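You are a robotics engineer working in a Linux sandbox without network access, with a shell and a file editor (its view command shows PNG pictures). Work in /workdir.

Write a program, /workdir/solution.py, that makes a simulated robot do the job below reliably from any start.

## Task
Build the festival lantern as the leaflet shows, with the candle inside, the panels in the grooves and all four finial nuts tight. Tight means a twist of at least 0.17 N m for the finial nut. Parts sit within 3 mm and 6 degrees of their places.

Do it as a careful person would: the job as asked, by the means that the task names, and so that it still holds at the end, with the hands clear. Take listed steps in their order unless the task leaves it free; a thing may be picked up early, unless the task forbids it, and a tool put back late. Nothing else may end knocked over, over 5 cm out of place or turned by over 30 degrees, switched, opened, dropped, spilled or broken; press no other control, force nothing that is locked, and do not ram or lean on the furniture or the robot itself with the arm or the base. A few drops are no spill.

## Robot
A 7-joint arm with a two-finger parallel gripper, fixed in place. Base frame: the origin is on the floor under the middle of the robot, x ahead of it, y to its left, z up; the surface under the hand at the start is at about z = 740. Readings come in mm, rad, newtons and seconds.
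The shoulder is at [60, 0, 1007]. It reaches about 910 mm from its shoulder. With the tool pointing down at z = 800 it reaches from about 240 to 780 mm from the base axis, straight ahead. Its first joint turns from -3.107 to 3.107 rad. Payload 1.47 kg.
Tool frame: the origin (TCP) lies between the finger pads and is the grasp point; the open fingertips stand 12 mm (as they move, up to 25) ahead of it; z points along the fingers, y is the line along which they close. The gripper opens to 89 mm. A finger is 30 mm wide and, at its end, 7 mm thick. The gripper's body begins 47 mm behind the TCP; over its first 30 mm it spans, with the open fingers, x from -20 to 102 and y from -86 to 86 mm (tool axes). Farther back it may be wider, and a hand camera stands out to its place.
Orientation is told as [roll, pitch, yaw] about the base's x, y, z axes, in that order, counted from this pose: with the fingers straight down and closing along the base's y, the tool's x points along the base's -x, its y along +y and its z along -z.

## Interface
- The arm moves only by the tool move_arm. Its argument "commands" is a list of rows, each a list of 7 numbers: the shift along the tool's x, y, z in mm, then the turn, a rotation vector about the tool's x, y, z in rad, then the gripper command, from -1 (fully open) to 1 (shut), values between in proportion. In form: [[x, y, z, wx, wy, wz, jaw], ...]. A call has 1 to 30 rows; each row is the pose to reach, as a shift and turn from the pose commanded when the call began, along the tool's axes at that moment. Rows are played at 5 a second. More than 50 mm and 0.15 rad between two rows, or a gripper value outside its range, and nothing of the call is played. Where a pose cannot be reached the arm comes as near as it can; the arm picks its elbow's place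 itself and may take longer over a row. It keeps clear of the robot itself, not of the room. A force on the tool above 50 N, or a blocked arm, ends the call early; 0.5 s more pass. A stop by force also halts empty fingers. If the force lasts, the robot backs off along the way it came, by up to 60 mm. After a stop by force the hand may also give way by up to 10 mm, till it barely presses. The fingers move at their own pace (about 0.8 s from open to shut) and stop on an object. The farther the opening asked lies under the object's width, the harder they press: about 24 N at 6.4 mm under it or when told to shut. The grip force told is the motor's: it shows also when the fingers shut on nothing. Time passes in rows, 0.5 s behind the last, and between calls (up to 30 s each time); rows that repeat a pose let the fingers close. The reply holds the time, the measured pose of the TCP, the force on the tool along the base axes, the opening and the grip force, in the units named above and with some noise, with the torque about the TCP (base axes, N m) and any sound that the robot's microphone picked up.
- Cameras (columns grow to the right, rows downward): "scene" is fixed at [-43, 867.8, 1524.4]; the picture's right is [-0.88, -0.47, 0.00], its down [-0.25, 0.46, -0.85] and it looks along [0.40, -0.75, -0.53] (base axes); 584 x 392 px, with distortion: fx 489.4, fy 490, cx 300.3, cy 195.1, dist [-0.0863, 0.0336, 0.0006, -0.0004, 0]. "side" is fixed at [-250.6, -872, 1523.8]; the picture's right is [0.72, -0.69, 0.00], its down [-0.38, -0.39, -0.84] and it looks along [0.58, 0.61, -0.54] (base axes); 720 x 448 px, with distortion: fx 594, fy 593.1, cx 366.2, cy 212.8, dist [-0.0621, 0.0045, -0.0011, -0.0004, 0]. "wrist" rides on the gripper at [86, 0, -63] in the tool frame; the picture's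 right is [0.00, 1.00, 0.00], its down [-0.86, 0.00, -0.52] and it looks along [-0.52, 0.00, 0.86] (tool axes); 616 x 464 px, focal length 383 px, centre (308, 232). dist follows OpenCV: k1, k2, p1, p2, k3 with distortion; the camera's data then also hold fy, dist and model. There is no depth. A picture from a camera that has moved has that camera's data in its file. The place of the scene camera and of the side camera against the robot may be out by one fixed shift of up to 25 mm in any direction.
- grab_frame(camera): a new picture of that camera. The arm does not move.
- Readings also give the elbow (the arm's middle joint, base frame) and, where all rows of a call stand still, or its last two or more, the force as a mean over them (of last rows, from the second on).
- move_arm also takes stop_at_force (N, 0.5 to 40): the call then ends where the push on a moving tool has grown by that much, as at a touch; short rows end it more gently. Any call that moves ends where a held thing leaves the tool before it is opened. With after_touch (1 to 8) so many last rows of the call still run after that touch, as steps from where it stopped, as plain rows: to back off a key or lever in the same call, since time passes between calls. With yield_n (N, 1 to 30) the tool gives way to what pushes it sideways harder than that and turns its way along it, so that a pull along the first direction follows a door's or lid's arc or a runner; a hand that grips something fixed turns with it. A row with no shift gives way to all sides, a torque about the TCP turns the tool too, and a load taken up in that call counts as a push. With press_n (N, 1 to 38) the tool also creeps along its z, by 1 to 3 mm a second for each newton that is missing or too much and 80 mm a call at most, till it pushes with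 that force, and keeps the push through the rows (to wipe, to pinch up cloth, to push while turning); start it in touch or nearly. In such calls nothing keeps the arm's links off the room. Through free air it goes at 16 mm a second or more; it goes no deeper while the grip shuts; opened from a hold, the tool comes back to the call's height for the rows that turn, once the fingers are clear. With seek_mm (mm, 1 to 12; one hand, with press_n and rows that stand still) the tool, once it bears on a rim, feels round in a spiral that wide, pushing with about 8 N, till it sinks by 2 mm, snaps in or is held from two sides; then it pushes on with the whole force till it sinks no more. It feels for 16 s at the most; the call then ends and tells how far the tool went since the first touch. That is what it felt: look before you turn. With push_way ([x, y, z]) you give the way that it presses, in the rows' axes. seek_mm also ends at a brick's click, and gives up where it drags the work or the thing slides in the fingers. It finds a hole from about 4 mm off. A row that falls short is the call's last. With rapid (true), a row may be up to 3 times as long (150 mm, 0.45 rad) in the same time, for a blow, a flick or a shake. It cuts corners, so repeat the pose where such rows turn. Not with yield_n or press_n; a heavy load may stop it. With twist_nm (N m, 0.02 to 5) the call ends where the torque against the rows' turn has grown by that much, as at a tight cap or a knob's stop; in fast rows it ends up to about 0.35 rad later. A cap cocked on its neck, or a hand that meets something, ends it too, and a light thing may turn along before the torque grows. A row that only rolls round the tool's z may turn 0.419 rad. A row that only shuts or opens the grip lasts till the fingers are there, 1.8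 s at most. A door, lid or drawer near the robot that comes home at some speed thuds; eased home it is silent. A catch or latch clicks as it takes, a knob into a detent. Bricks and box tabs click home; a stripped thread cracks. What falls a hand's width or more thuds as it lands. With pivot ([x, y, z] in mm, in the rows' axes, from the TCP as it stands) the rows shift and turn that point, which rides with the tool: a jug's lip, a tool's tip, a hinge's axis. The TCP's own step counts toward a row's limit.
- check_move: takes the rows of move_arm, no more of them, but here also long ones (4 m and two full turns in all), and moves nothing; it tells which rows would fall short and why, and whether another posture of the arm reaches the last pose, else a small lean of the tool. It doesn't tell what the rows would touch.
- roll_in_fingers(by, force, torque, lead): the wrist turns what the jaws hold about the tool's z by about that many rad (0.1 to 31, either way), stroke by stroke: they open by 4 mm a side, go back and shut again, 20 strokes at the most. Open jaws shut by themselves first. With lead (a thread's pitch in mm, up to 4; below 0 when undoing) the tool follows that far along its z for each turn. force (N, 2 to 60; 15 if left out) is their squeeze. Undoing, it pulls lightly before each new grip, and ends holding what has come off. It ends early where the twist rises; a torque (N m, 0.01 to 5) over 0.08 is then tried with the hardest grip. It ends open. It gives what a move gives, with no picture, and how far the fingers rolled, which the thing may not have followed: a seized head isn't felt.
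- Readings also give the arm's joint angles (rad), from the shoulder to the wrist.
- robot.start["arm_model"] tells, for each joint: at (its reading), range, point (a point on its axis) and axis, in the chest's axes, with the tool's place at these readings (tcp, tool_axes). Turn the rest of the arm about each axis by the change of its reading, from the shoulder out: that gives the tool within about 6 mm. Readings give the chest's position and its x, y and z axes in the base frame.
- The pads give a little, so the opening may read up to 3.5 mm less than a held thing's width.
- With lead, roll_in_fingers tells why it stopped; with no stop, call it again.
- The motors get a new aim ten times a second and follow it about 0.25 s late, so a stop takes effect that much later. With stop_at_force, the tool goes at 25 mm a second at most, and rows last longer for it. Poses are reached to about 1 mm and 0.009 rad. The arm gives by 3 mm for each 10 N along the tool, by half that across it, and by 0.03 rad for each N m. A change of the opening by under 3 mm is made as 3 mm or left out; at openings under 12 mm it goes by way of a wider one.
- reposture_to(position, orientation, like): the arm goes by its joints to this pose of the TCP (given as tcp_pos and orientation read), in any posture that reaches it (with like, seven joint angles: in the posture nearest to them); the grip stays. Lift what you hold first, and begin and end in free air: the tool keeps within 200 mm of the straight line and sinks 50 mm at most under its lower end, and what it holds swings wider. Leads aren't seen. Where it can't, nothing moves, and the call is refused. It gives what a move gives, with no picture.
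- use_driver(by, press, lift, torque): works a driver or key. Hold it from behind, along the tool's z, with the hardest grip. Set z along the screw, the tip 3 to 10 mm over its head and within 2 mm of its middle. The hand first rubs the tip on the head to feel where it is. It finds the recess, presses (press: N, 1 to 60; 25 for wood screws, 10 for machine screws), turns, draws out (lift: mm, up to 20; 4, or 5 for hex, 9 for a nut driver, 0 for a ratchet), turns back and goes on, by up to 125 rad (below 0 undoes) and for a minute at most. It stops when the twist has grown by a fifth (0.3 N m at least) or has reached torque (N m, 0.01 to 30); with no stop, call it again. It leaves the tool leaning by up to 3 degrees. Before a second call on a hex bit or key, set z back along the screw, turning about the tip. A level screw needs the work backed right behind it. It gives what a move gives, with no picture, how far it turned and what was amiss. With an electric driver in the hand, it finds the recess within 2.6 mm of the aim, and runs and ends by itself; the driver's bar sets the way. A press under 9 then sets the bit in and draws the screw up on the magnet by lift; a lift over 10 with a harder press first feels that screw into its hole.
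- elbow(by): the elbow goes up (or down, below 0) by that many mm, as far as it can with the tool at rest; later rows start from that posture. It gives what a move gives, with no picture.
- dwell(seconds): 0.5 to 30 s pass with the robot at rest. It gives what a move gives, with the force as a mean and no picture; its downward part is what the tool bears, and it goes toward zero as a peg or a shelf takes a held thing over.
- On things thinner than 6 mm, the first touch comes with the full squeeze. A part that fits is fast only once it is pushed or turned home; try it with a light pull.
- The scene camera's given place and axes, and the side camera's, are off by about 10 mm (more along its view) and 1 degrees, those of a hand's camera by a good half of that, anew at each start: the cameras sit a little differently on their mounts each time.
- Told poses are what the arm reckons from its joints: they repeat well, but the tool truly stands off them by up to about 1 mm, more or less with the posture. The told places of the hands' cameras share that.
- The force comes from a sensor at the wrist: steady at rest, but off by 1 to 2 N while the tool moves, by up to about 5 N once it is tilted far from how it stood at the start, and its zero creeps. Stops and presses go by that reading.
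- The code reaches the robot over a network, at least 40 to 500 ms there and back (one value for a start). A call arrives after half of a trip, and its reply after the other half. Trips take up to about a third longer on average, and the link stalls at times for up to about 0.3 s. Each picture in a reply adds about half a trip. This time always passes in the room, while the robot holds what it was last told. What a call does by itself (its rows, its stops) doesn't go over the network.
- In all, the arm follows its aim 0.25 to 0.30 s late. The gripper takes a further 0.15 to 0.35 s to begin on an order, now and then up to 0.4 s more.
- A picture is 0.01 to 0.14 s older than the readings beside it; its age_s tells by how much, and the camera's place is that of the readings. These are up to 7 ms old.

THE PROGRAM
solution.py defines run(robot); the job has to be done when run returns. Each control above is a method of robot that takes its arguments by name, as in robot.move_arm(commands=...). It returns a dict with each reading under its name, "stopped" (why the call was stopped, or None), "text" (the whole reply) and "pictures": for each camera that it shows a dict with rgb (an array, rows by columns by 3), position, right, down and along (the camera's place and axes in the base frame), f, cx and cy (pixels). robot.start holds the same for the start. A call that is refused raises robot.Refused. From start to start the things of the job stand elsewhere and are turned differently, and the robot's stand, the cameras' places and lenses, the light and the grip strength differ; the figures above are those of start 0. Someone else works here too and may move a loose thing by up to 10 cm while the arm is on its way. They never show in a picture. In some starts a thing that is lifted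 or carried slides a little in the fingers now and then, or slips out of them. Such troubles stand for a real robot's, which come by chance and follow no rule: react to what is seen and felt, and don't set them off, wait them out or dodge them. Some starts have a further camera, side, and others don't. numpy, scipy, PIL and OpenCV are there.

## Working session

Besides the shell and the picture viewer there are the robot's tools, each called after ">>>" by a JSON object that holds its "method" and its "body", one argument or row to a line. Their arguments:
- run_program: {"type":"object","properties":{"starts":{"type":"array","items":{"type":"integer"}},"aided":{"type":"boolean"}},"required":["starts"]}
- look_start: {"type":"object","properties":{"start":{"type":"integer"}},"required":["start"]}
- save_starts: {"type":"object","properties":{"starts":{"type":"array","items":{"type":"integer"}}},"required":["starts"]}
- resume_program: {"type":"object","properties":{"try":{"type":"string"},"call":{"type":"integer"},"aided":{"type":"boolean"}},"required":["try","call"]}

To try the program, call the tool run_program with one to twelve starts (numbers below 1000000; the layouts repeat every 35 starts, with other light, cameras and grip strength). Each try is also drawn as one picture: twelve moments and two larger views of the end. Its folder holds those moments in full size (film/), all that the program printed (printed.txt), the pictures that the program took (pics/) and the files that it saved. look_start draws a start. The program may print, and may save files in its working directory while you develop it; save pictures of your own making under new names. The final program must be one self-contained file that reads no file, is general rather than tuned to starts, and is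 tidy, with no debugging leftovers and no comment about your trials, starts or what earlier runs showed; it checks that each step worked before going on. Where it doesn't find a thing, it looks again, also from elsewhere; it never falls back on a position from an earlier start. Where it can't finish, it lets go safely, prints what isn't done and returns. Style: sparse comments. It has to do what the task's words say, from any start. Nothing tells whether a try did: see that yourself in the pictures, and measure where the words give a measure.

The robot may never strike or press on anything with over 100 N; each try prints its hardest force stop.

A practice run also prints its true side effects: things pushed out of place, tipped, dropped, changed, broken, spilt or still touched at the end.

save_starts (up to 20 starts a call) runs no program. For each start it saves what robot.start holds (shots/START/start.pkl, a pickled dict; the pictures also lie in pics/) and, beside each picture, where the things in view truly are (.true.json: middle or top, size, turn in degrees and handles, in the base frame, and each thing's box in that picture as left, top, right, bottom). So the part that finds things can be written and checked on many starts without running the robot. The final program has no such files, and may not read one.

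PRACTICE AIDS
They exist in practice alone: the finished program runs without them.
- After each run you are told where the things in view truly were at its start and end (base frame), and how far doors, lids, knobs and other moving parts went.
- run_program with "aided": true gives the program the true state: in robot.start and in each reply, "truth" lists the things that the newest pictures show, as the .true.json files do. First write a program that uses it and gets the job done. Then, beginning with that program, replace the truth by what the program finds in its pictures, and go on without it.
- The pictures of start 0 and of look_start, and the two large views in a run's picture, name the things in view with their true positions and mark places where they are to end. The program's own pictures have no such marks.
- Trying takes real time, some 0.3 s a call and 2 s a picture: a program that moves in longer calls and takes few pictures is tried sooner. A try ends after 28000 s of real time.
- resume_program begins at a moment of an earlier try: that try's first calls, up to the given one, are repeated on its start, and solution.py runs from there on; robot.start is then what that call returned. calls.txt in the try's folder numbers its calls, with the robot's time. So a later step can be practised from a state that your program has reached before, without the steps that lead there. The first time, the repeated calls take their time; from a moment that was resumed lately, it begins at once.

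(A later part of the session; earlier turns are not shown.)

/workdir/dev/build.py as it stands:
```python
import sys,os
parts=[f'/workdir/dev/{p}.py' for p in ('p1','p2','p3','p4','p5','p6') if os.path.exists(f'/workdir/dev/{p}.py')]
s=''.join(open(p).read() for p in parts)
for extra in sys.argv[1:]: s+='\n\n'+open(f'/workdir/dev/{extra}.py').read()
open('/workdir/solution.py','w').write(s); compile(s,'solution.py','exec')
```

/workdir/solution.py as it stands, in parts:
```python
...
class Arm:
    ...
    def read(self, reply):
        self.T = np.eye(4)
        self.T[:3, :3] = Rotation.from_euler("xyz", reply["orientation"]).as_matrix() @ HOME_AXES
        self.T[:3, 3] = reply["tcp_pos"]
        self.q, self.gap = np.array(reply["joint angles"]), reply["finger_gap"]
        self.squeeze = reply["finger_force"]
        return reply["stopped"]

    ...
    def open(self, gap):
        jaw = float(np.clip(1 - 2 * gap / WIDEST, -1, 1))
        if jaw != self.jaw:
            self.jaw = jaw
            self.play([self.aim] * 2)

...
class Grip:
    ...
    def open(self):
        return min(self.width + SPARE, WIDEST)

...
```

```bash
cd /workdir; for s in 78 79 80 81 82 83 84 85; do echo -n "$s: "; awk '/\] take /{printf "| %s ", substr($4,1,2)} /  lower/{printf "%s ", $6} /\] in /{printf "IN "}' runs/063_start$s/log.txt; echo; done
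```

```text
78: | ca 8.0 0.1 IN | po -0.2 IN | po 3.5 IN 0.0 | po -0.3 IN | po 0.2 IN | pa 0.0 IN | pa -0.1 IN | pa -0.2 IN | pa -0.4 IN | ro 19.4 0.7 IN | nu 7.3 0.2 IN | nu 6.5 -0.6 IN | nu 7.8 0.9 IN | nu 7.6 0.4 IN 
79: | ba 0.7 | ca 8.2 0.2 IN | po -0.2 IN | po 0.2 IN | po 0.2 IN | po 0.0 IN | pa 0.1 IN | pa 0.1 IN | pa -0.2 IN | pa 46.4 IN 1.1 | ro 18.6 -0.5 IN | nu 7.3 0.3 IN | nu 6.9 -0.1 IN | nu -0.7 | nu 7.6 0.4 IN | nu 6.2 -0.4 IN 
80: | ca 8.1 0.0 IN | po 0.0 IN | po 0.2 IN | po -0.1 IN | po 0.1 IN | pa -0.1 IN | pa -0.3 IN | pa -0.4 IN | pa -0.2 IN | ro 18.5 17.1 -0.5 IN | nu 7.2 0.2 IN | nu 7.4 0.3 IN | nu 7.6 0.7 IN | nu 6.6 -0.6 IN 
81: | ba 0.6 | ca 8.2 -0.1 IN | po -0.3 IN | po -0.1 IN | po -0.4 IN | po 0.0 IN | pa -0.2 IN | pa 0.2 IN | pa 0.1 IN | pa 44.9 IN 0.4 | ro 18.1 -0.6 IN | nu 7.1 0.1 IN | nu 8.3 1.3 IN | nu 7.2 0.2 IN | nu 5.8 -1.2 IN 
82: | ca 8.2 0.4 IN | po 1.1 IN | po 0.0 IN | po -0.2 IN | po -0.5 IN | pa 0.0 IN | pa 5.0 IN 0.3 | pa -0.1 IN | pa 0.4 IN | ro 18.8 -0.2 IN | nu 6.7 -0.5 IN | nu 7.3 0.5 IN | nu 7.0 0.1 IN | nu 7.2 0.8 IN 
83: | ca 12.4 4.2 IN 0.3 | po 0.0 IN | po 0.0 IN | po -0.3 IN | po 0.2 IN | pa -0.2 IN | pa 18.1 IN 0.8 | pa -0.5 IN | pa 44.9 IN 0.7 | ro 18.7 -0.4 IN | nu 6.9 -0.3 IN | nu 7.1 5.0 0.0 IN | nu 0.1 | nu 9.4 2.3 IN 0.1 | nu 8.0 0.8 IN 
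84: | ca 8.3 0.1 IN | po 0.3 IN | po 0.0 IN | po 0.2 IN | po -0.2 IN | pa 0.1 IN | pa 0.0 IN | pa 0.0 IN | pa 44.8 IN 0.4 | ro 18.6 -0.3 IN | nu 8.1 0.9 IN | nu 7.7 0.8 IN | nu 8.6 1.4 IN | nu 7.2 0.0 IN 
85: | ca 8.0 0.3 IN | po -0.2 IN | po 0.3 IN | po 0.0 IN | po 0.1 IN | pa -0.1 IN | pa 0.3 IN | pa 0.3 IN | pa 0.0 IN | ro 18.8 -0.2 IN | nu 7.8 0.7 IN | nu 7.1 0.1 IN | nu 8.0 1.1 IN | nu 6.8 -0.2 IN 
```

```bash
cd /workdir && cat dev/p1.py dev/p2.py
```

```text
"""Builds the festival lantern: candle, four posts, four panels, roof, four finial nuts.

Lengths are in mm, angles in rad, poses are 4 x 4 matrices. Parts are found with the hand's
camera by fitting their outlines; each is seated by feel and then checked.
"""
import itertools
from dataclasses import dataclass

import cv2
import numpy as np
from scipy.spatial import ConvexHull
from scipy.spatial.transform import Rotation

TABLE = 740.0
SHOULDER = np.array([60.0, 0.0, 1007.0])
UP = np.array([0.0, 0.0, 1.0])
QUARTER = np.pi / 2


# ---------------------------------------------------------------- geometry

def pose(p=(0, 0, 0), w=(0, 0, 0)):
    T = np.eye(4)
    T[:3, :3] = cv2.Rodrigues(np.array(w, float))[0]
    T[:3, 3] = p
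    return T


def flat(x, y, z, yaw=0.0):
    return pose((x, y, z), (0, 0, yaw))


def inv(T):
    out = np.eye(4)
    out[:3, :3] = T[:3, :3].T
    out[:3, 3] = -T[:3, :3].T @ T[:3, 3]
    return out


def apply(T, X):
    return np.asarray(X, float) @ T[:3, :3].T + T[:3, 3]


def nudged(T, shift=(0, 0, 0), turn=(0, 0, 0)):
    """T shifted, and turned about its own origin, both along the outer frame's axes."""
    out = pose(T[:3, 3] + shift, turn)
    out[:3, :3] = out[:3, :3] @ T[:3, :3]
    return out


def rotvec(T):
    return Rotation.from_matrix(T[:3, :3]).as_rotvec()


def yaw_of(T):
    return np.arctan2(T[1, 0], T[0, 0])


def tilt_of(T):
    return np.arccos(np.clip(T[2, 2], -1, 1))


def wrap(a, period=2 * np.pi):
    return (a + period / 2) % period - period / 2


def apart(A, B):
    return np.linalg.norm(A[:2, 3] - B[:2, 3])


def azimuth(p):
    return np.arctan2(p[1] - SHOULDER[1], p[0] - SHOULDER[0])


def radius(p):
    return np.hypot(p[0] - SHOULDER[0], p[1] - SHOULDER[1])


def downward(p, heading):
    """Tool pose with the fingers straight down and the camera side toward `heading`."""
    return flat(*p, heading) @ np.diag([1.0, -1, -1, 1])


def lifted(T, height):
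    return nudged(T, (0, 0, height))


def backed(T, distance):
    """The tool pose T drawn back upward, square to the line along which the fingers close."""
    way = UP - T[2, 1] * T[:3, 1]
    return nudged(T, distance * way / np.linalg.norm(way))


def leaned(T, angle):
    """T turned so that its fingers point farther away from the robot."""
    az = azimuth(T[:3, 3])
    return nudged(T, turn=angle * np.array([np.sin(az), -np.cos(az), 0]))


def box(x0, x1, y0, y1, z0, z1):
    return np.array(list(itertools.product((x0, x1), (y0, y1), (z0, z1))), float)


def lathe(*rings, at=(0, 0), n=24):
    """Corners of a round body; each ring is (radius, height)."""
    a = np.arange(n) * 2 * np.pi / n
    return np.vstack([np.c_[at[0] + r * np.cos(a), at[1] + r * np.sin(a), np.full(n, z)] for r, z in rings])


def surface(bodies, step):
    """Points all over the faces of convex bodies."""
    points = []
    for corners in bodies:
        for a, b, c in corners[ConvexHull(corners).simplices]:
            n = int(max(np.linalg.norm(d) for d in (b - a, c - a, c - b)) / step) + 1
            u, v = np.nonzero(np.add.outer(np.arange(n + 1), np.arange(n + 1)) <= n)
            points.append(a + np.outer(u / n, b - a) + np.outer(v / n, c - a))
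    points = np.vstack([*bodies, *points])
    return points[np.unique((points / step).round(), axis=0, return_index=True)[1]]


# ---------------------------------------------------------------- pictures

class Eye:
    """The hand's camera: the correction of its told pose, and the table's colour as it shows it."""

    def __init__(self, pictures):
        self.fix = np.eye(4)
        greys = sorted((c for c in map(table_colour, pictures) if c is not None), key=lambda c: c[0] / c[2])
        self.grey = np.median(greys[:3], 0)


def table_colour(rgb):
    px = rgb[:320:4, ::4].reshape(-1, 3).astype(float)
    top = px.max(1)
    plain = px[(top - px.min(1) < 0.28 * top) & (top > 80)]
    if len(plain) < 200:
        return None
    cool = plain[:, 2] / plain[:, 0]
    return np.median(plain[cool >= np.median(cool)], 0)


class View:
    """A picture, with the bodies of the fingers and of what they hold."""

    def __init__(self, pic, hand, eye):
        self.eye, self.hand = eye, hand
        self.f, self.centre = pic["f"], np.array([pic["cx"], pic["cy"]]) - 0.5
        axes = np.array([pic["right"], pic["down"], pic["along"]]).T
        self.told = pose(pic["position"], Rotation.from_matrix(axes).as_rotvec())
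        here = table_colour(pic["rgb"])
        gain = 1.0 if here is None else np.clip(here.mean() / eye.grey.mean(), 0.75, 1.3)
        self.rgb = pic["rgb"]
        self.white = (eye.grey * gain).astype(np.float32)
        self.h, self.w = self.rgb.shape[:2]
        self.maps = {}

    @property
    def pose(self):
        return self.told @ self.eye.fix

    def project(self, X, camera=None):
        Y = apply(inv(self.pose if camera is None else camera), X)
        return Y[..., :2] / np.maximum(Y[..., 2:], 1.0) * self.f + self.centre

    def rays(self, uv):
        d = (np.asarray(uv, float) - self.centre) / self.f
        return np.concatenate([d, np.ones_like(d[..., :1])], -1) @ self.pose[:3, :3].T

    def on_level(self, uv, z):
        d, o = self.rays(uv), self.pose[:3, 3]
        return o + d * (z - o[2]) / np.minimum(d[..., 2:], -1e-3)

    def map(self, name):
        """How much each pixel looks like a material: about 1 on it, 0 on the table."""
        if name not in self.maps:
            r, g, b = cv2.split(cv2.GaussianBlur(self.rgb.astype(np.float32), (0, 0), 0.6) / self.white)
            light = (r + g + b) / 3
            if name == "brass":
                m = 1.6 * (g - b) / (g + b + 0.2)
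            elif name == "trim":
                m = 1.3 * (g - b)
            elif name == "red":
                m = 2.2 * (r - g) / (r + g + 0.2)
            elif name == "scarlet":
                m = np.clip((r - g - 0.3) / 0.2, 0, 1)
            elif name == "brown":
                m = np.clip((0.8 - g) / 0.3, 0, 1) * np.clip(12 * (r - b) / (r + b + 0.1), 0, 1)
                m *= 1 - self.map("scarlet")
            elif name == "lantern":
                m = self.map("brown") + self.map("scarlet")
            elif name == "ivory":
                m = np.minimum(self.map("brass") / 0.05, (0.32 - self.map("brass")) / 0.08)
                m = np.clip(np.minimum(m, (g - 0.5) / 0.2), 0, 1)
            elif name == "cream":
                m = np.minimum(10 * (g - b) / (g + b + 0.2), 1) + np.clip(light - 1.1, 0, 0.5)
            elif name == "wood":
                m = np.clip(np.minimum(self.map("brass") / 0.25, (0.7 - self.map("brass")) / 0.2), 0, 1)
                m *= np.clip((0.7 - self.map("red")) / 0.25, 0, 1)
            elif name == "board":
                m = np.where((g < 0.6) & (self.map("red") > 0.3), np.float32(np.nan), self.map("wood"))
            elif name == "nut":
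                m = np.clip((self.map("brass") - 0.45) / 0.3, 0, 1) * np.clip((g - 0.2) / 0.2, 0, 1)
            elif name == "wax":
                blown_out = np.clip((np.minimum(r * self.white[0], g * self.white[1]) - 242) / 8, 0, 1) * (b > 1)
                m = np.maximum(np.clip((light - 1.05) / 0.2, 0, 1) * np.clip(self.map("brass") / 0.08, 0, 1), blown_out)
            elif name == "paper":
                m = np.clip((light - 1.02) / 0.12, 0, 1) * np.clip((0.3 - self.map("brass")) / 0.1, 0, 1)
            elif name == "print":
                m = np.maximum(self.map("paper"), 2 * self.map("red"))
            elif name == "table":
                m = np.clip((0.055 - np.abs(r - b) / (r + b + 0.1)) / 0.02, 0, 1) * (np.abs(light - 1) < 0.3)
            elif name == "gold":
                m = (r + g) / 2
            elif name == "shade":
                m = np.log(self.map("gold") + 0.15)
            elif name == "dark":
                m = 1.4 * (1 - g)
            elif name == "hole":
                m = 2 * (1 - r)
            self.maps[name] = m
        return self.maps[name]

    def sample(self, image, uv, border=np.nan):
        uv = uv.astype(np.float32)
        return cv2.remap(image, uv[..., 0], uv[..., 1], cv2.INTER_LINEAR,
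                         borderMode=cv2.BORDER_CONSTANT, borderValue=(border,) * 3)

    def levels(self, material, X, hidden=()):
        """A material's level, from 0 to 1, at rows of points; nan where they are out of sight."""
        image = np.where(self.covered(hidden) > 0, np.float32(np.nan), np.clip(self.map(material), 0, 1))
        return self.sample(image, self.project(X))

    def paint(self, polygons, grow=0):
        mask = np.zeros((self.h, self.w), np.uint8)
        for uv in polygons:
            hull = cv2.convexHull(np.clip(uv * 16, -2e5, 2e5).round().astype(np.int32))
            cv2.fillConvexPoly(mask, hull, 1, shift=4)
        return cv2.dilate(mask, np.ones((2 * grow + 1,) * 2, np.uint8)) if grow else mask

    def covered(self, bodies):
        """Pixels that the hand or the given bodies cover."""
        eye = self.pose
        ahead = [X for X in bodies if ((X - eye[:3, 3]) @ eye[:3, 2]).min() > 10]
        return self.paint(map(self.project, self.hand), 4) | self.paint(map(self.project, ahead), 2)


def fingertip(gap):
    return np.interp(gap, [0, 4, 13, 24, 36, 44, 55, 66.7, 78, 88.8],
                     [24.2, 24.6, 24.9, 25.0, 24.3, 23.5, 21.7, 19.2, 16.0, 12.0])


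def fingers(gap):
    y, z = gap / 2, fingertip(gap)
    one = np.vstack([box(-15, 15, y, y + 7, z, z), box(-17, 17, y, y + 24, z - 60, z - 60)])
    return [one, one * [1, -1, 1]]


def edge_points(view, shape, T, hidden, reach, spacing=3.0):
    """Outline points of a shape (own frame), their normals, and where the picture has that edge."""
    uvs = [view.project(apply(T, corners)) for corners, _ in shape]
    covered = view.covered(hidden)
    steps = np.arange(-reach - 1.5, reach + 1.51, 0.5)
    out = []
    for material in sorted({m for _, m in shape if m}):
        X, N = [], []
        for (corners, m), uv in zip(shape, uvs):
            if m != material or np.abs(uv).max() > 5000:
                continue
            ring = cv2.convexHull(uv.astype(np.float32), returnPoints=False)[:, 0]
            ring = np.r_[ring, ring[0]]
            d = np.diff(uv[ring], axis=0)
            along = np.r_[0, np.cumsum(np.linalg.norm(d, axis=1) + 1e-9)]
            n = max(3, int(along[-1] / spacing))
            s = (np.arange(n) + 0.5) * along[-1] / n
            k = np.searchsorted(along, s) - 1
            length = (along[k + 1] - along[k])[:, None]
            t = (s - along[k])[:, None] / length
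            X.append(corners[ring[k]] * (1 - t) + corners[ring[k + 1]] * t)
            N.append(d[k, ::-1] * [1, -1] / length)
        if not X:
            continue
        X, N = np.vstack(X), np.vstack(N)
        uv = view.project(apply(T, X))
        solid = view.paint([u for (_, m), u in zip(shape, uvs) if m == material])
        other = view.paint([u for (_, m), u in zip(shape, uvs) if not m], 1)
        free = view.sample(solid, (uv + 2 * N)[None], 1)[0] == 0
        free &= view.sample(covered | other, uv[None], 1)[0] == 0
        if not free.any():
            continue
        X, N, uv = X[free], N[free], uv[free]
        line = uv[:, None] + steps[:, None] * N[:, None]
        side = N[:, None, ::-1] * [1, -1]
        profile = sum(view.sample(view.map(material), line + k * side) for k in (-1, 0, 1)) / 3
        seen = np.isfinite(profile).all(1)
        X, N, uv, profile = X[seen], N[seen], uv[seen], profile[seen]
        drop, at = profile[:, :-4] - profile[:, 4:], steps[2:-2]
        k = 1 + np.argmax((drop * (1 - 0.4 * (at / reach) ** 2))[:, 1:-1], 1)
        a, b, c = (drop[np.arange(len(k)), k + j] for j in (-1, 0, 1))
        offset = at[k] + 0.25 * np.clip((c - a) / np.maximum(2 * b - a - c, 1e-6), -2, 2)
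        weight = np.clip((b - 0.06) / 0.14, 0, 1) * (b >= np.maximum(a, c) - 0.01)
        out.append((X, N, uv + offset[:, None] * N, weight))
    if not out:
        return np.zeros((0, 3)), np.zeros((0, 2)), np.zeros((0, 2)), np.zeros(0)
    return tuple(np.concatenate(part) for part in zip(*out))


def misfit(view, T, edges, camera=None):
    X, N, found, _ = edges
    return ((found - view.project(apply(T, X), camera)) * N).sum(1)


ON_TABLE = (30, 30, 0, 0, 0, 0.3)
ROUND = (30, 30, 0, 0, 0, 0)
ANYHOW = (3, 3, 3, 0.05, 0.05, 0.05)


def fit(views, shape, T, leeway=ON_TABLE, hidden=(), reaches=(8, 4, 2.5)):
    """Moves a shape onto the pictures' edges. Gives its pose, the share of outline that fits, and its count."""
    leeway = np.array(leeway, float)
    free = leeway > 0
    x = np.zeros(free.sum() + 1)

    def placed(x):
        d = np.zeros(6)
        d[free] = x[:-1] * leeway[free]
        return nudged(T, d[:3], d[3:])

    for reach in reaches:
        edges = [edge_points(v, shape, placed(x), hidden, reach) for v in views]
        weight = np.concatenate([e[3] for e in edges])
        if weight.sum() < 8:
            return T, 0.0, 0

        def errors(x):
            P = placed(x)
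            return np.concatenate([misfit(v, P, e) for v, e in zip(views, edges)]) - x[-1]

        x = robust_solve(errors, x, weight, np.r_[np.ones(len(x) - 1), 4.0], reach / 4)
    good = (np.abs(errors(x)) < 1.2) & (weight > 0.3)
    return placed(x), good.mean(), int(good.sum())


def best_fit(views, shape, T, leeway, hidden):
    """The fit with the most outline behind it, from T and from places a little round it."""
    starts = [T] + [nudged(T, d) for d in lathe((4.5, 0), n=6)]
    return max((fit(views, shape, S, leeway, hidden) for S in starts), key=lambda f: f[2])


def robust_solve(errors, x, weight, prior, scale):
    """Least squares that discounts errors beyond `scale`, with a pull of each unknown toward zero."""
    for _ in range(2):
        e = errors(x)
        J = np.stack([(errors(x + step) - e) / 1e-4 for step in np.eye(len(x)) * 1e-4], 1)
        dx = np.zeros(len(x))
        for widen in (4, 2, 1, 1, 1, 1):
            w = weight / (1 + ((e + J @ dx) / (scale * widen)) ** 2)
            dx = -np.linalg.solve(J.T @ (J * w[:, None]) + np.diag(prior ** 2), J.T @ (w * e) + prior ** 2 * x)
        x = x + dx
    return x
```

```bash
cd /workdir && sed -n 140,176p dev/p3.py; sed -n 225,323p dev/p3.py; sed -n 1,60p dev/p4.py
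```

```text
    if len(views) < 3:
        return base, 0.0
    edges = [edge_points(v, BASE, T, (), 2.5) for v, T in zip(views, own)]
    for spread in (30, 5, 1.5):
        x, share = solve(x, edges, spread)
    for _ in range(2):
        eye.fix, T = unpack(x)
        x, share = solve(x, [edge_points(v, BASE, T, (), 2.5) for v in views], 0.6)
    eye.fix, T = unpack(x)
    return T, share


def groove_side(views, post, turns):
    """The post turned so that its grooves lie on its x and y sides, and how clearly they show."""
    def colour(v, T, x, y):
        X = np.stack(np.meshgrid(x, y, [POST_HEIGHT]), -1).reshape(len(y), -1, 3)
        return v.sample(v.rgb, v.project(apply(T, X)), 0).mean((0, 1)) / v.white

    def notch(v, T):
        inside, *flanks = (colour(v, T, np.linspace(6.9, 8.9, 4), y + np.linspace(-1, 1, 4)) for y in (0, -4, 4))
        return np.sqrt(min(np.linalg.norm(inside - flank) for flank in flanks))

    def side(v, T):
        within, beyond = (np.array([colour(v, T, [x], y + np.linspace(-1, 1, 3)) for y in (-7, 7)])
                          for x in (9.0, 10.8))
        return np.sqrt(np.linalg.norm(within - beyond, axis=1)).mean()

    scores = []
    for turn in turns:
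        sides = [post @ flat(0, 0, 0, turn + k * QUARTER) for k in range(4)]
        notches, outline = (np.mean([[f(v, T) for T in sides] for v in views], 0) for f in (notch, side))
        scores.append((notches[0] + notches[1] - notches[2] - notches[3], outline.sum()))
    best = np.argmax(np.sum(scores, 1))
    return post @ flat(0, 0, 0, turns[best]), scores[best][0]


NUT_MIDDLE = np.array([0, 0, 10.5])
        for size, keep in ((1.2, 24), (1, 10), (1, 5), (0.7, 4), (0.7, 3), (0.5, 2), (0.5, 2), (0.3, 1), (0.3, 1)):
            tries = states[:keep, None] + size * steps
            scores = nut_likeness(views, tries.reshape(-1, 5)).reshape(len(tries), -1)
            order = np.argsort(-scores.max(1))
            states = tries[order, scores.argmax(1)[order]]
        best.append((scores.max(), states[0]))
    score, (x, y, z, tilt, axis) = max(best, key=lambda b: b[0])
    return flat(x, y, z, axis) @ pose(w=(tilt, 0, 0)) @ pose(-NUT_MIDDLE), score


def border(u, v, n):
    """Points round a rectangle with the half sides u and v, n to a side."""
    u, v, t = np.array(u), np.array(v), np.linspace(-1, 1, n, endpoint=False)[:, None]
    return np.vstack([side * (a + t * b) for side in (1, -1) for a, b in ((u, v), (v, -u))])


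SHAPES = {"base": BASE, "candle": CANDLE, "post": POST, "panel": PANEL, "roof": ROOF}
# Points of each part that show a material from whatever side it is seen.
PROBES = {
    "candle": {"wax": lathe((3, 10), (3, 24), (3, 38), n=6), "ivory": lathe((18, 1), (18, 45), n=12),
               "brass": lathe((0.5, 58), n=4)},
    "post": {"brown": np.vstack([box(-9, 9, -9, 9, z, 100 - z) for z in (1, 15, 29, 43)])},
    "panel": {"scarlet": border((40, 0, 0), (0, 0, 45.5), 8) + (0, 0, PANEL_HEIGHT / 2)},
    "roof": {"scarlet": border((67.5, 0, 0), (0, 67.5, 0), 7) + (0, 0, 3), "brown": lathe((6, 48), n=6)},
}
UNSURE = 0.4


class Search:
    """Finds a part in any pose by where the views show its colours.

    The bodies `alike` have these colours too; the bodies `around` may hide it.
    """

    def __init__(self, kind, views, alike, around):
        self.kind, self.views, self.alike = kind, views, alike
        self.corners = SHAPES[kind][0][0]
        self.middle = (self.corners.min(0) + self.corners.max(0)) / 2
        self.maps = []
        for v in views:
            least, telling = np.float32(UNSURE) * v.covered(around), 1 - v.covered(alike)
            self.maps.append({m: (np.clip(v.map(m), least, 1) - np.float32(UNSURE)) * telling for m in PROBES[kind]})

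    def scores(self, R, middles):
        total, seen = 0, 0
        for material, X in PROBES[self.kind].items():
            X = (X - self.middle) @ R.transpose(0, 2, 1) + middles[:, None]
            levels = np.hstack([v.sample(maps[material], v.project(X)) for v, maps in zip(self.views, self.maps)])
            total, seen = total + np.nansum(levels, 1), seen + np.isfinite(levels).sum(1) + X.shape[1] / 2
        return total / seen / (1 - UNSURE)

    def score(self, T):
        return self.scores(T[None, :3, :3], apply(T, self.middle)[None])[0]

    def find(self, allowed, supported):
        """The part's pose, `supported` and with its middle at an `allowed` place, or None."""
        rng, seeds = np.random.default_rng(0), [np.zeros((0, 3))]
        for v, maps in zip(self.views, self.maps):
            uv = np.argwhere(next(iter(maps.values())) > 0.3)[:, ::-1]
            if len(uv):
                seeds.append(v.on_level(rng.choice(uv, 1500), TABLE + 10 + 130 * rng.random((1500, 1)) ** 4))
        seeds = np.vstack(seeds)
        seeds = seeds[allowed(seeds)]
        best, most = None, 0.55
        for rest in {"roof": [0], "panel": [QUARTER]}.get(self.kind, [0, QUARTER]) + [None, None] if len(seeds) else []:
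            rough = self.climb(rng, rng.choice(seeds, 4000), rest, allowed)
            tries = [(rough, ANYHOW, 0)] + [(rough, ON_TABLE, 0.1)] * (rest is not None)
            for spin in np.arange(3 if self.kind == "post" else 1) * QUARTER / 3:
                T = rough @ flat(0, 0, 0, spin)
                for _ in range(2):
                    T = fit(self.views, SHAPES[self.kind], T, ANYHOW, self.alike, (14, 8, 4))[0]
                tries.append((T, ANYHOW, 0))
            for start, leeway, bonus in tries:
                T, share, _ = fit(self.views, SHAPES[self.kind], start, leeway, self.alike, (5, 4, 2.5))
                T = T if share > 0.3 else rough
                merit = self.score(T) + 0.8 * share + bonus
                if self.score(T) > 0.15 and merit > most and supported(T):
                    best, most = T, merit
        return best

    def climb(self, rng, seeds, rest, allowed):
        """Improves many random poses round the seeds step by step. Given a rest, they lie on the table at that tilt."""
        free = np.array([1, 1, 1] if rest is None else [0, 0, 1])
        turns = Rotation.from_rotvec(rng.uniform(-np.pi, np.pi, (len(seeds), 3)) * free)
        R = (turns * Rotation.from_rotvec((rest or 0, 0, 0))).as_matrix()
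        inside = (rng.choice(self.corners, len(R)) - self.middle) * rng.random((len(R), 1))
        R, middles = R[:, None], (seeds - np.einsum("nij,nj->ni", R, inside))[:, None]
        for size, keep in zip(np.geomspace(14, 0.3, 22), np.geomspace(120, 3, 22).astype(int)):
            lowest_middle = TABLE - (R[:, :, 2] @ (self.corners - self.middle).T).min(2)
            middles[..., 2] = np.maximum(middles[..., 2], lowest_middle) if rest is None else lowest_middle
            scores = self.scores(R.reshape(-1, 3, 3), middles.reshape(-1, 3)) - ~allowed(middles.reshape(-1, 3))
            scores = scores.reshape(len(R), -1)
            order = np.argsort(-scores.max(1))[:keep]
            R, middles = (a[order, scores.argmax(1)[order]] for a in (R, middles))
            steps = size * rng.normal(size=(keep, 600 // keep + 10, 6))
            steps *= np.linspace(0, 1, steps.shape[1])[:, None]
            turns = Rotation.from_rotvec((steps[..., 3:] * free / 35).reshape(-1, 3)).as_matrix()
            R, middles = turns.reshape(keep, -1, 3, 3) @ R[:, None], middles[:, None] + steps[..., :3]
        return pose(middles[0, 0], Rotation.from_matrix(R[0, 0]).as_rotvec()) @ pose(-self.middle)


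# ---------------------------------------------------------------- the arm

HOME_AXES = np.diag([-1.0, 1.0, -1.0])
CAMERA_AT = np.array([87.0, 0, -63.5])
WIDEST = 88.8
EASY_REACH = 680.0


class Setback(Exception):
    """A step did not work out; the message says how."""


class Lost(Setback):
    """The held part has left the fingers."""


class Chain:
    """The arm's kinematics, with the elbow kept up."""

    def __init__(self, start):
        model, chest = start["arm_model"], np.array(start["chest position"])
        self.at, self.range = np.array(model["at"]), np.array(model["range"])
        self.points = np.array(model["point"]) + chest
        self.axes = np.array(model["axis"]) / np.linalg.norm(model["axis"], axis=1)[:, None]
        self.tool = pose(model["tcp"] + chest, Rotation.from_matrix(np.array(model["tool_axes"]).T).as_rotvec())

    def forward(self, q):
        T, points, axes = np.eye(4), np.zeros((7, 3)), np.zeros((7, 3))
        for i, R in enumerate(Rotation.from_rotvec(self.axes * (q - self.at)[:, None]).as_matrix()):
            points[i], axes[i] = apply(T, self.points[i]), T[:3, :3] @ self.axes[i]
            T[:3, 3] += T[:3, :3] @ (self.points[i] - R @ self.points[i])
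            T[:3, :3] = T[:3, :3] @ R
        return T @ self.tool, points, axes

    def joints(self, T):
        """Joint angles for a tool pose, well inside their ranges, or None."""
        flange = T[:3, 3] - 247 * T[:3, 2]
        if np.linalg.norm(flange - SHOULDER) > 722:
            return None
        az = azimuth(flange)
        q, free = np.array([az, 0, 0, 1.8, 0, 1.3, wrap(az - yaw_of(T))]), [0, 1, 3, 4, 5, 6]
        for _ in range(25):
            now, points, axes = self.forward(q)
            e = np.r_[T[:3, 3] - now[:3, 3], 300 * cv2.Rodrigues(T[:3, :3] @ now[:3, :3].T)[0][:, 0]]
            if np.abs(e).max() < 0.2:
                q[6] = wrap(q[6])
                inside = np.all(q > self.range[:, 0] + 0.12) and np.all(q < self.range[:, 1] - 0.12)
                return q if inside and q[3] > 0.68 and abs(q[4]) < 1.6 and q[5] > 0.12 else None
            J = np.vstack([np.cross(axes, now[:3, 3] - points).T, 300 * axes.T])[:, free]
            step = np.linalg.solve(J.T @ J + 25 * np.eye(6), J.T @ e)
            q[free] += step * min(1, 0.5 / np.abs(step).max())
        return None


def hand_boxes(gap):
    """The hand as boxes in the tool frame, mirrored in y: rows of x0, x1, y0, y1, z0, z1."""
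    y, tip = gap / 2, fingertip(gap)
    return np.array([[-15, 15, y, y + 7, tip - 16, tip], [-15, 15, y, y + 13, tip - 45, tip - 16],
```

```bash
cd /workdir && python3 dev/build.py && cp solution.py dev/old/clean_C.py && mkdir -p dev/old/p064 && cp dev/p?.py dev/old/p064/ && awk 'length>120' solution.py | wc -l && python3 -c "import ast;ast.parse(open('solution.py').read())" && grep -n "open(\"\|open('\|pickle\|truth" solution.py; diff dev/old/clean_B.py solution.py
```

```text
0
1039c1039,1042
<         """Finds all the loose things anew. A `wanted` kind is also sought where it may have fallen."""
---
>         """Finds all the loose things anew. A `wanted` kind is also sought where it may have fallen.
> 
>         Before anything is wanted the racks count as full, since a panel seen edge on is easily missed.
>         """
1053c1056
<                 if not np.isfinite(seen).any() or judge(seen) > 0.33:
---
>                 if not wanted or not np.isfinite(seen).any() or judge(seen) > 0.33:
1729c1732
<         # In a shallow seat a part that has slid stops as high as one on the rim, so the rim is felt too.
---
>         # In a shallow seat a part that has slid stops as high as one on the rim, so the rim is felt first.
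1731,1732c1734,1735
<         aside = 4.5 * (self.grip.part(T).T if kind == "panel" else T)[:3, 1]
<         for offset in [offsets[0], aside] * shallow + list(offsets):
---
>         aside = 6 * (self.grip.part(T).T if kind == "panel" else T)[:3, 1]
>         for offset in [aside] * shallow + list(offsets):
1741c1744
<             self.expect_free(arm.follow([lifted(arm.aim, 3 + entry * shallow)], step=10))
---
>             self.expect_free(arm.follow([lifted(arm.aim, 3)]))
```

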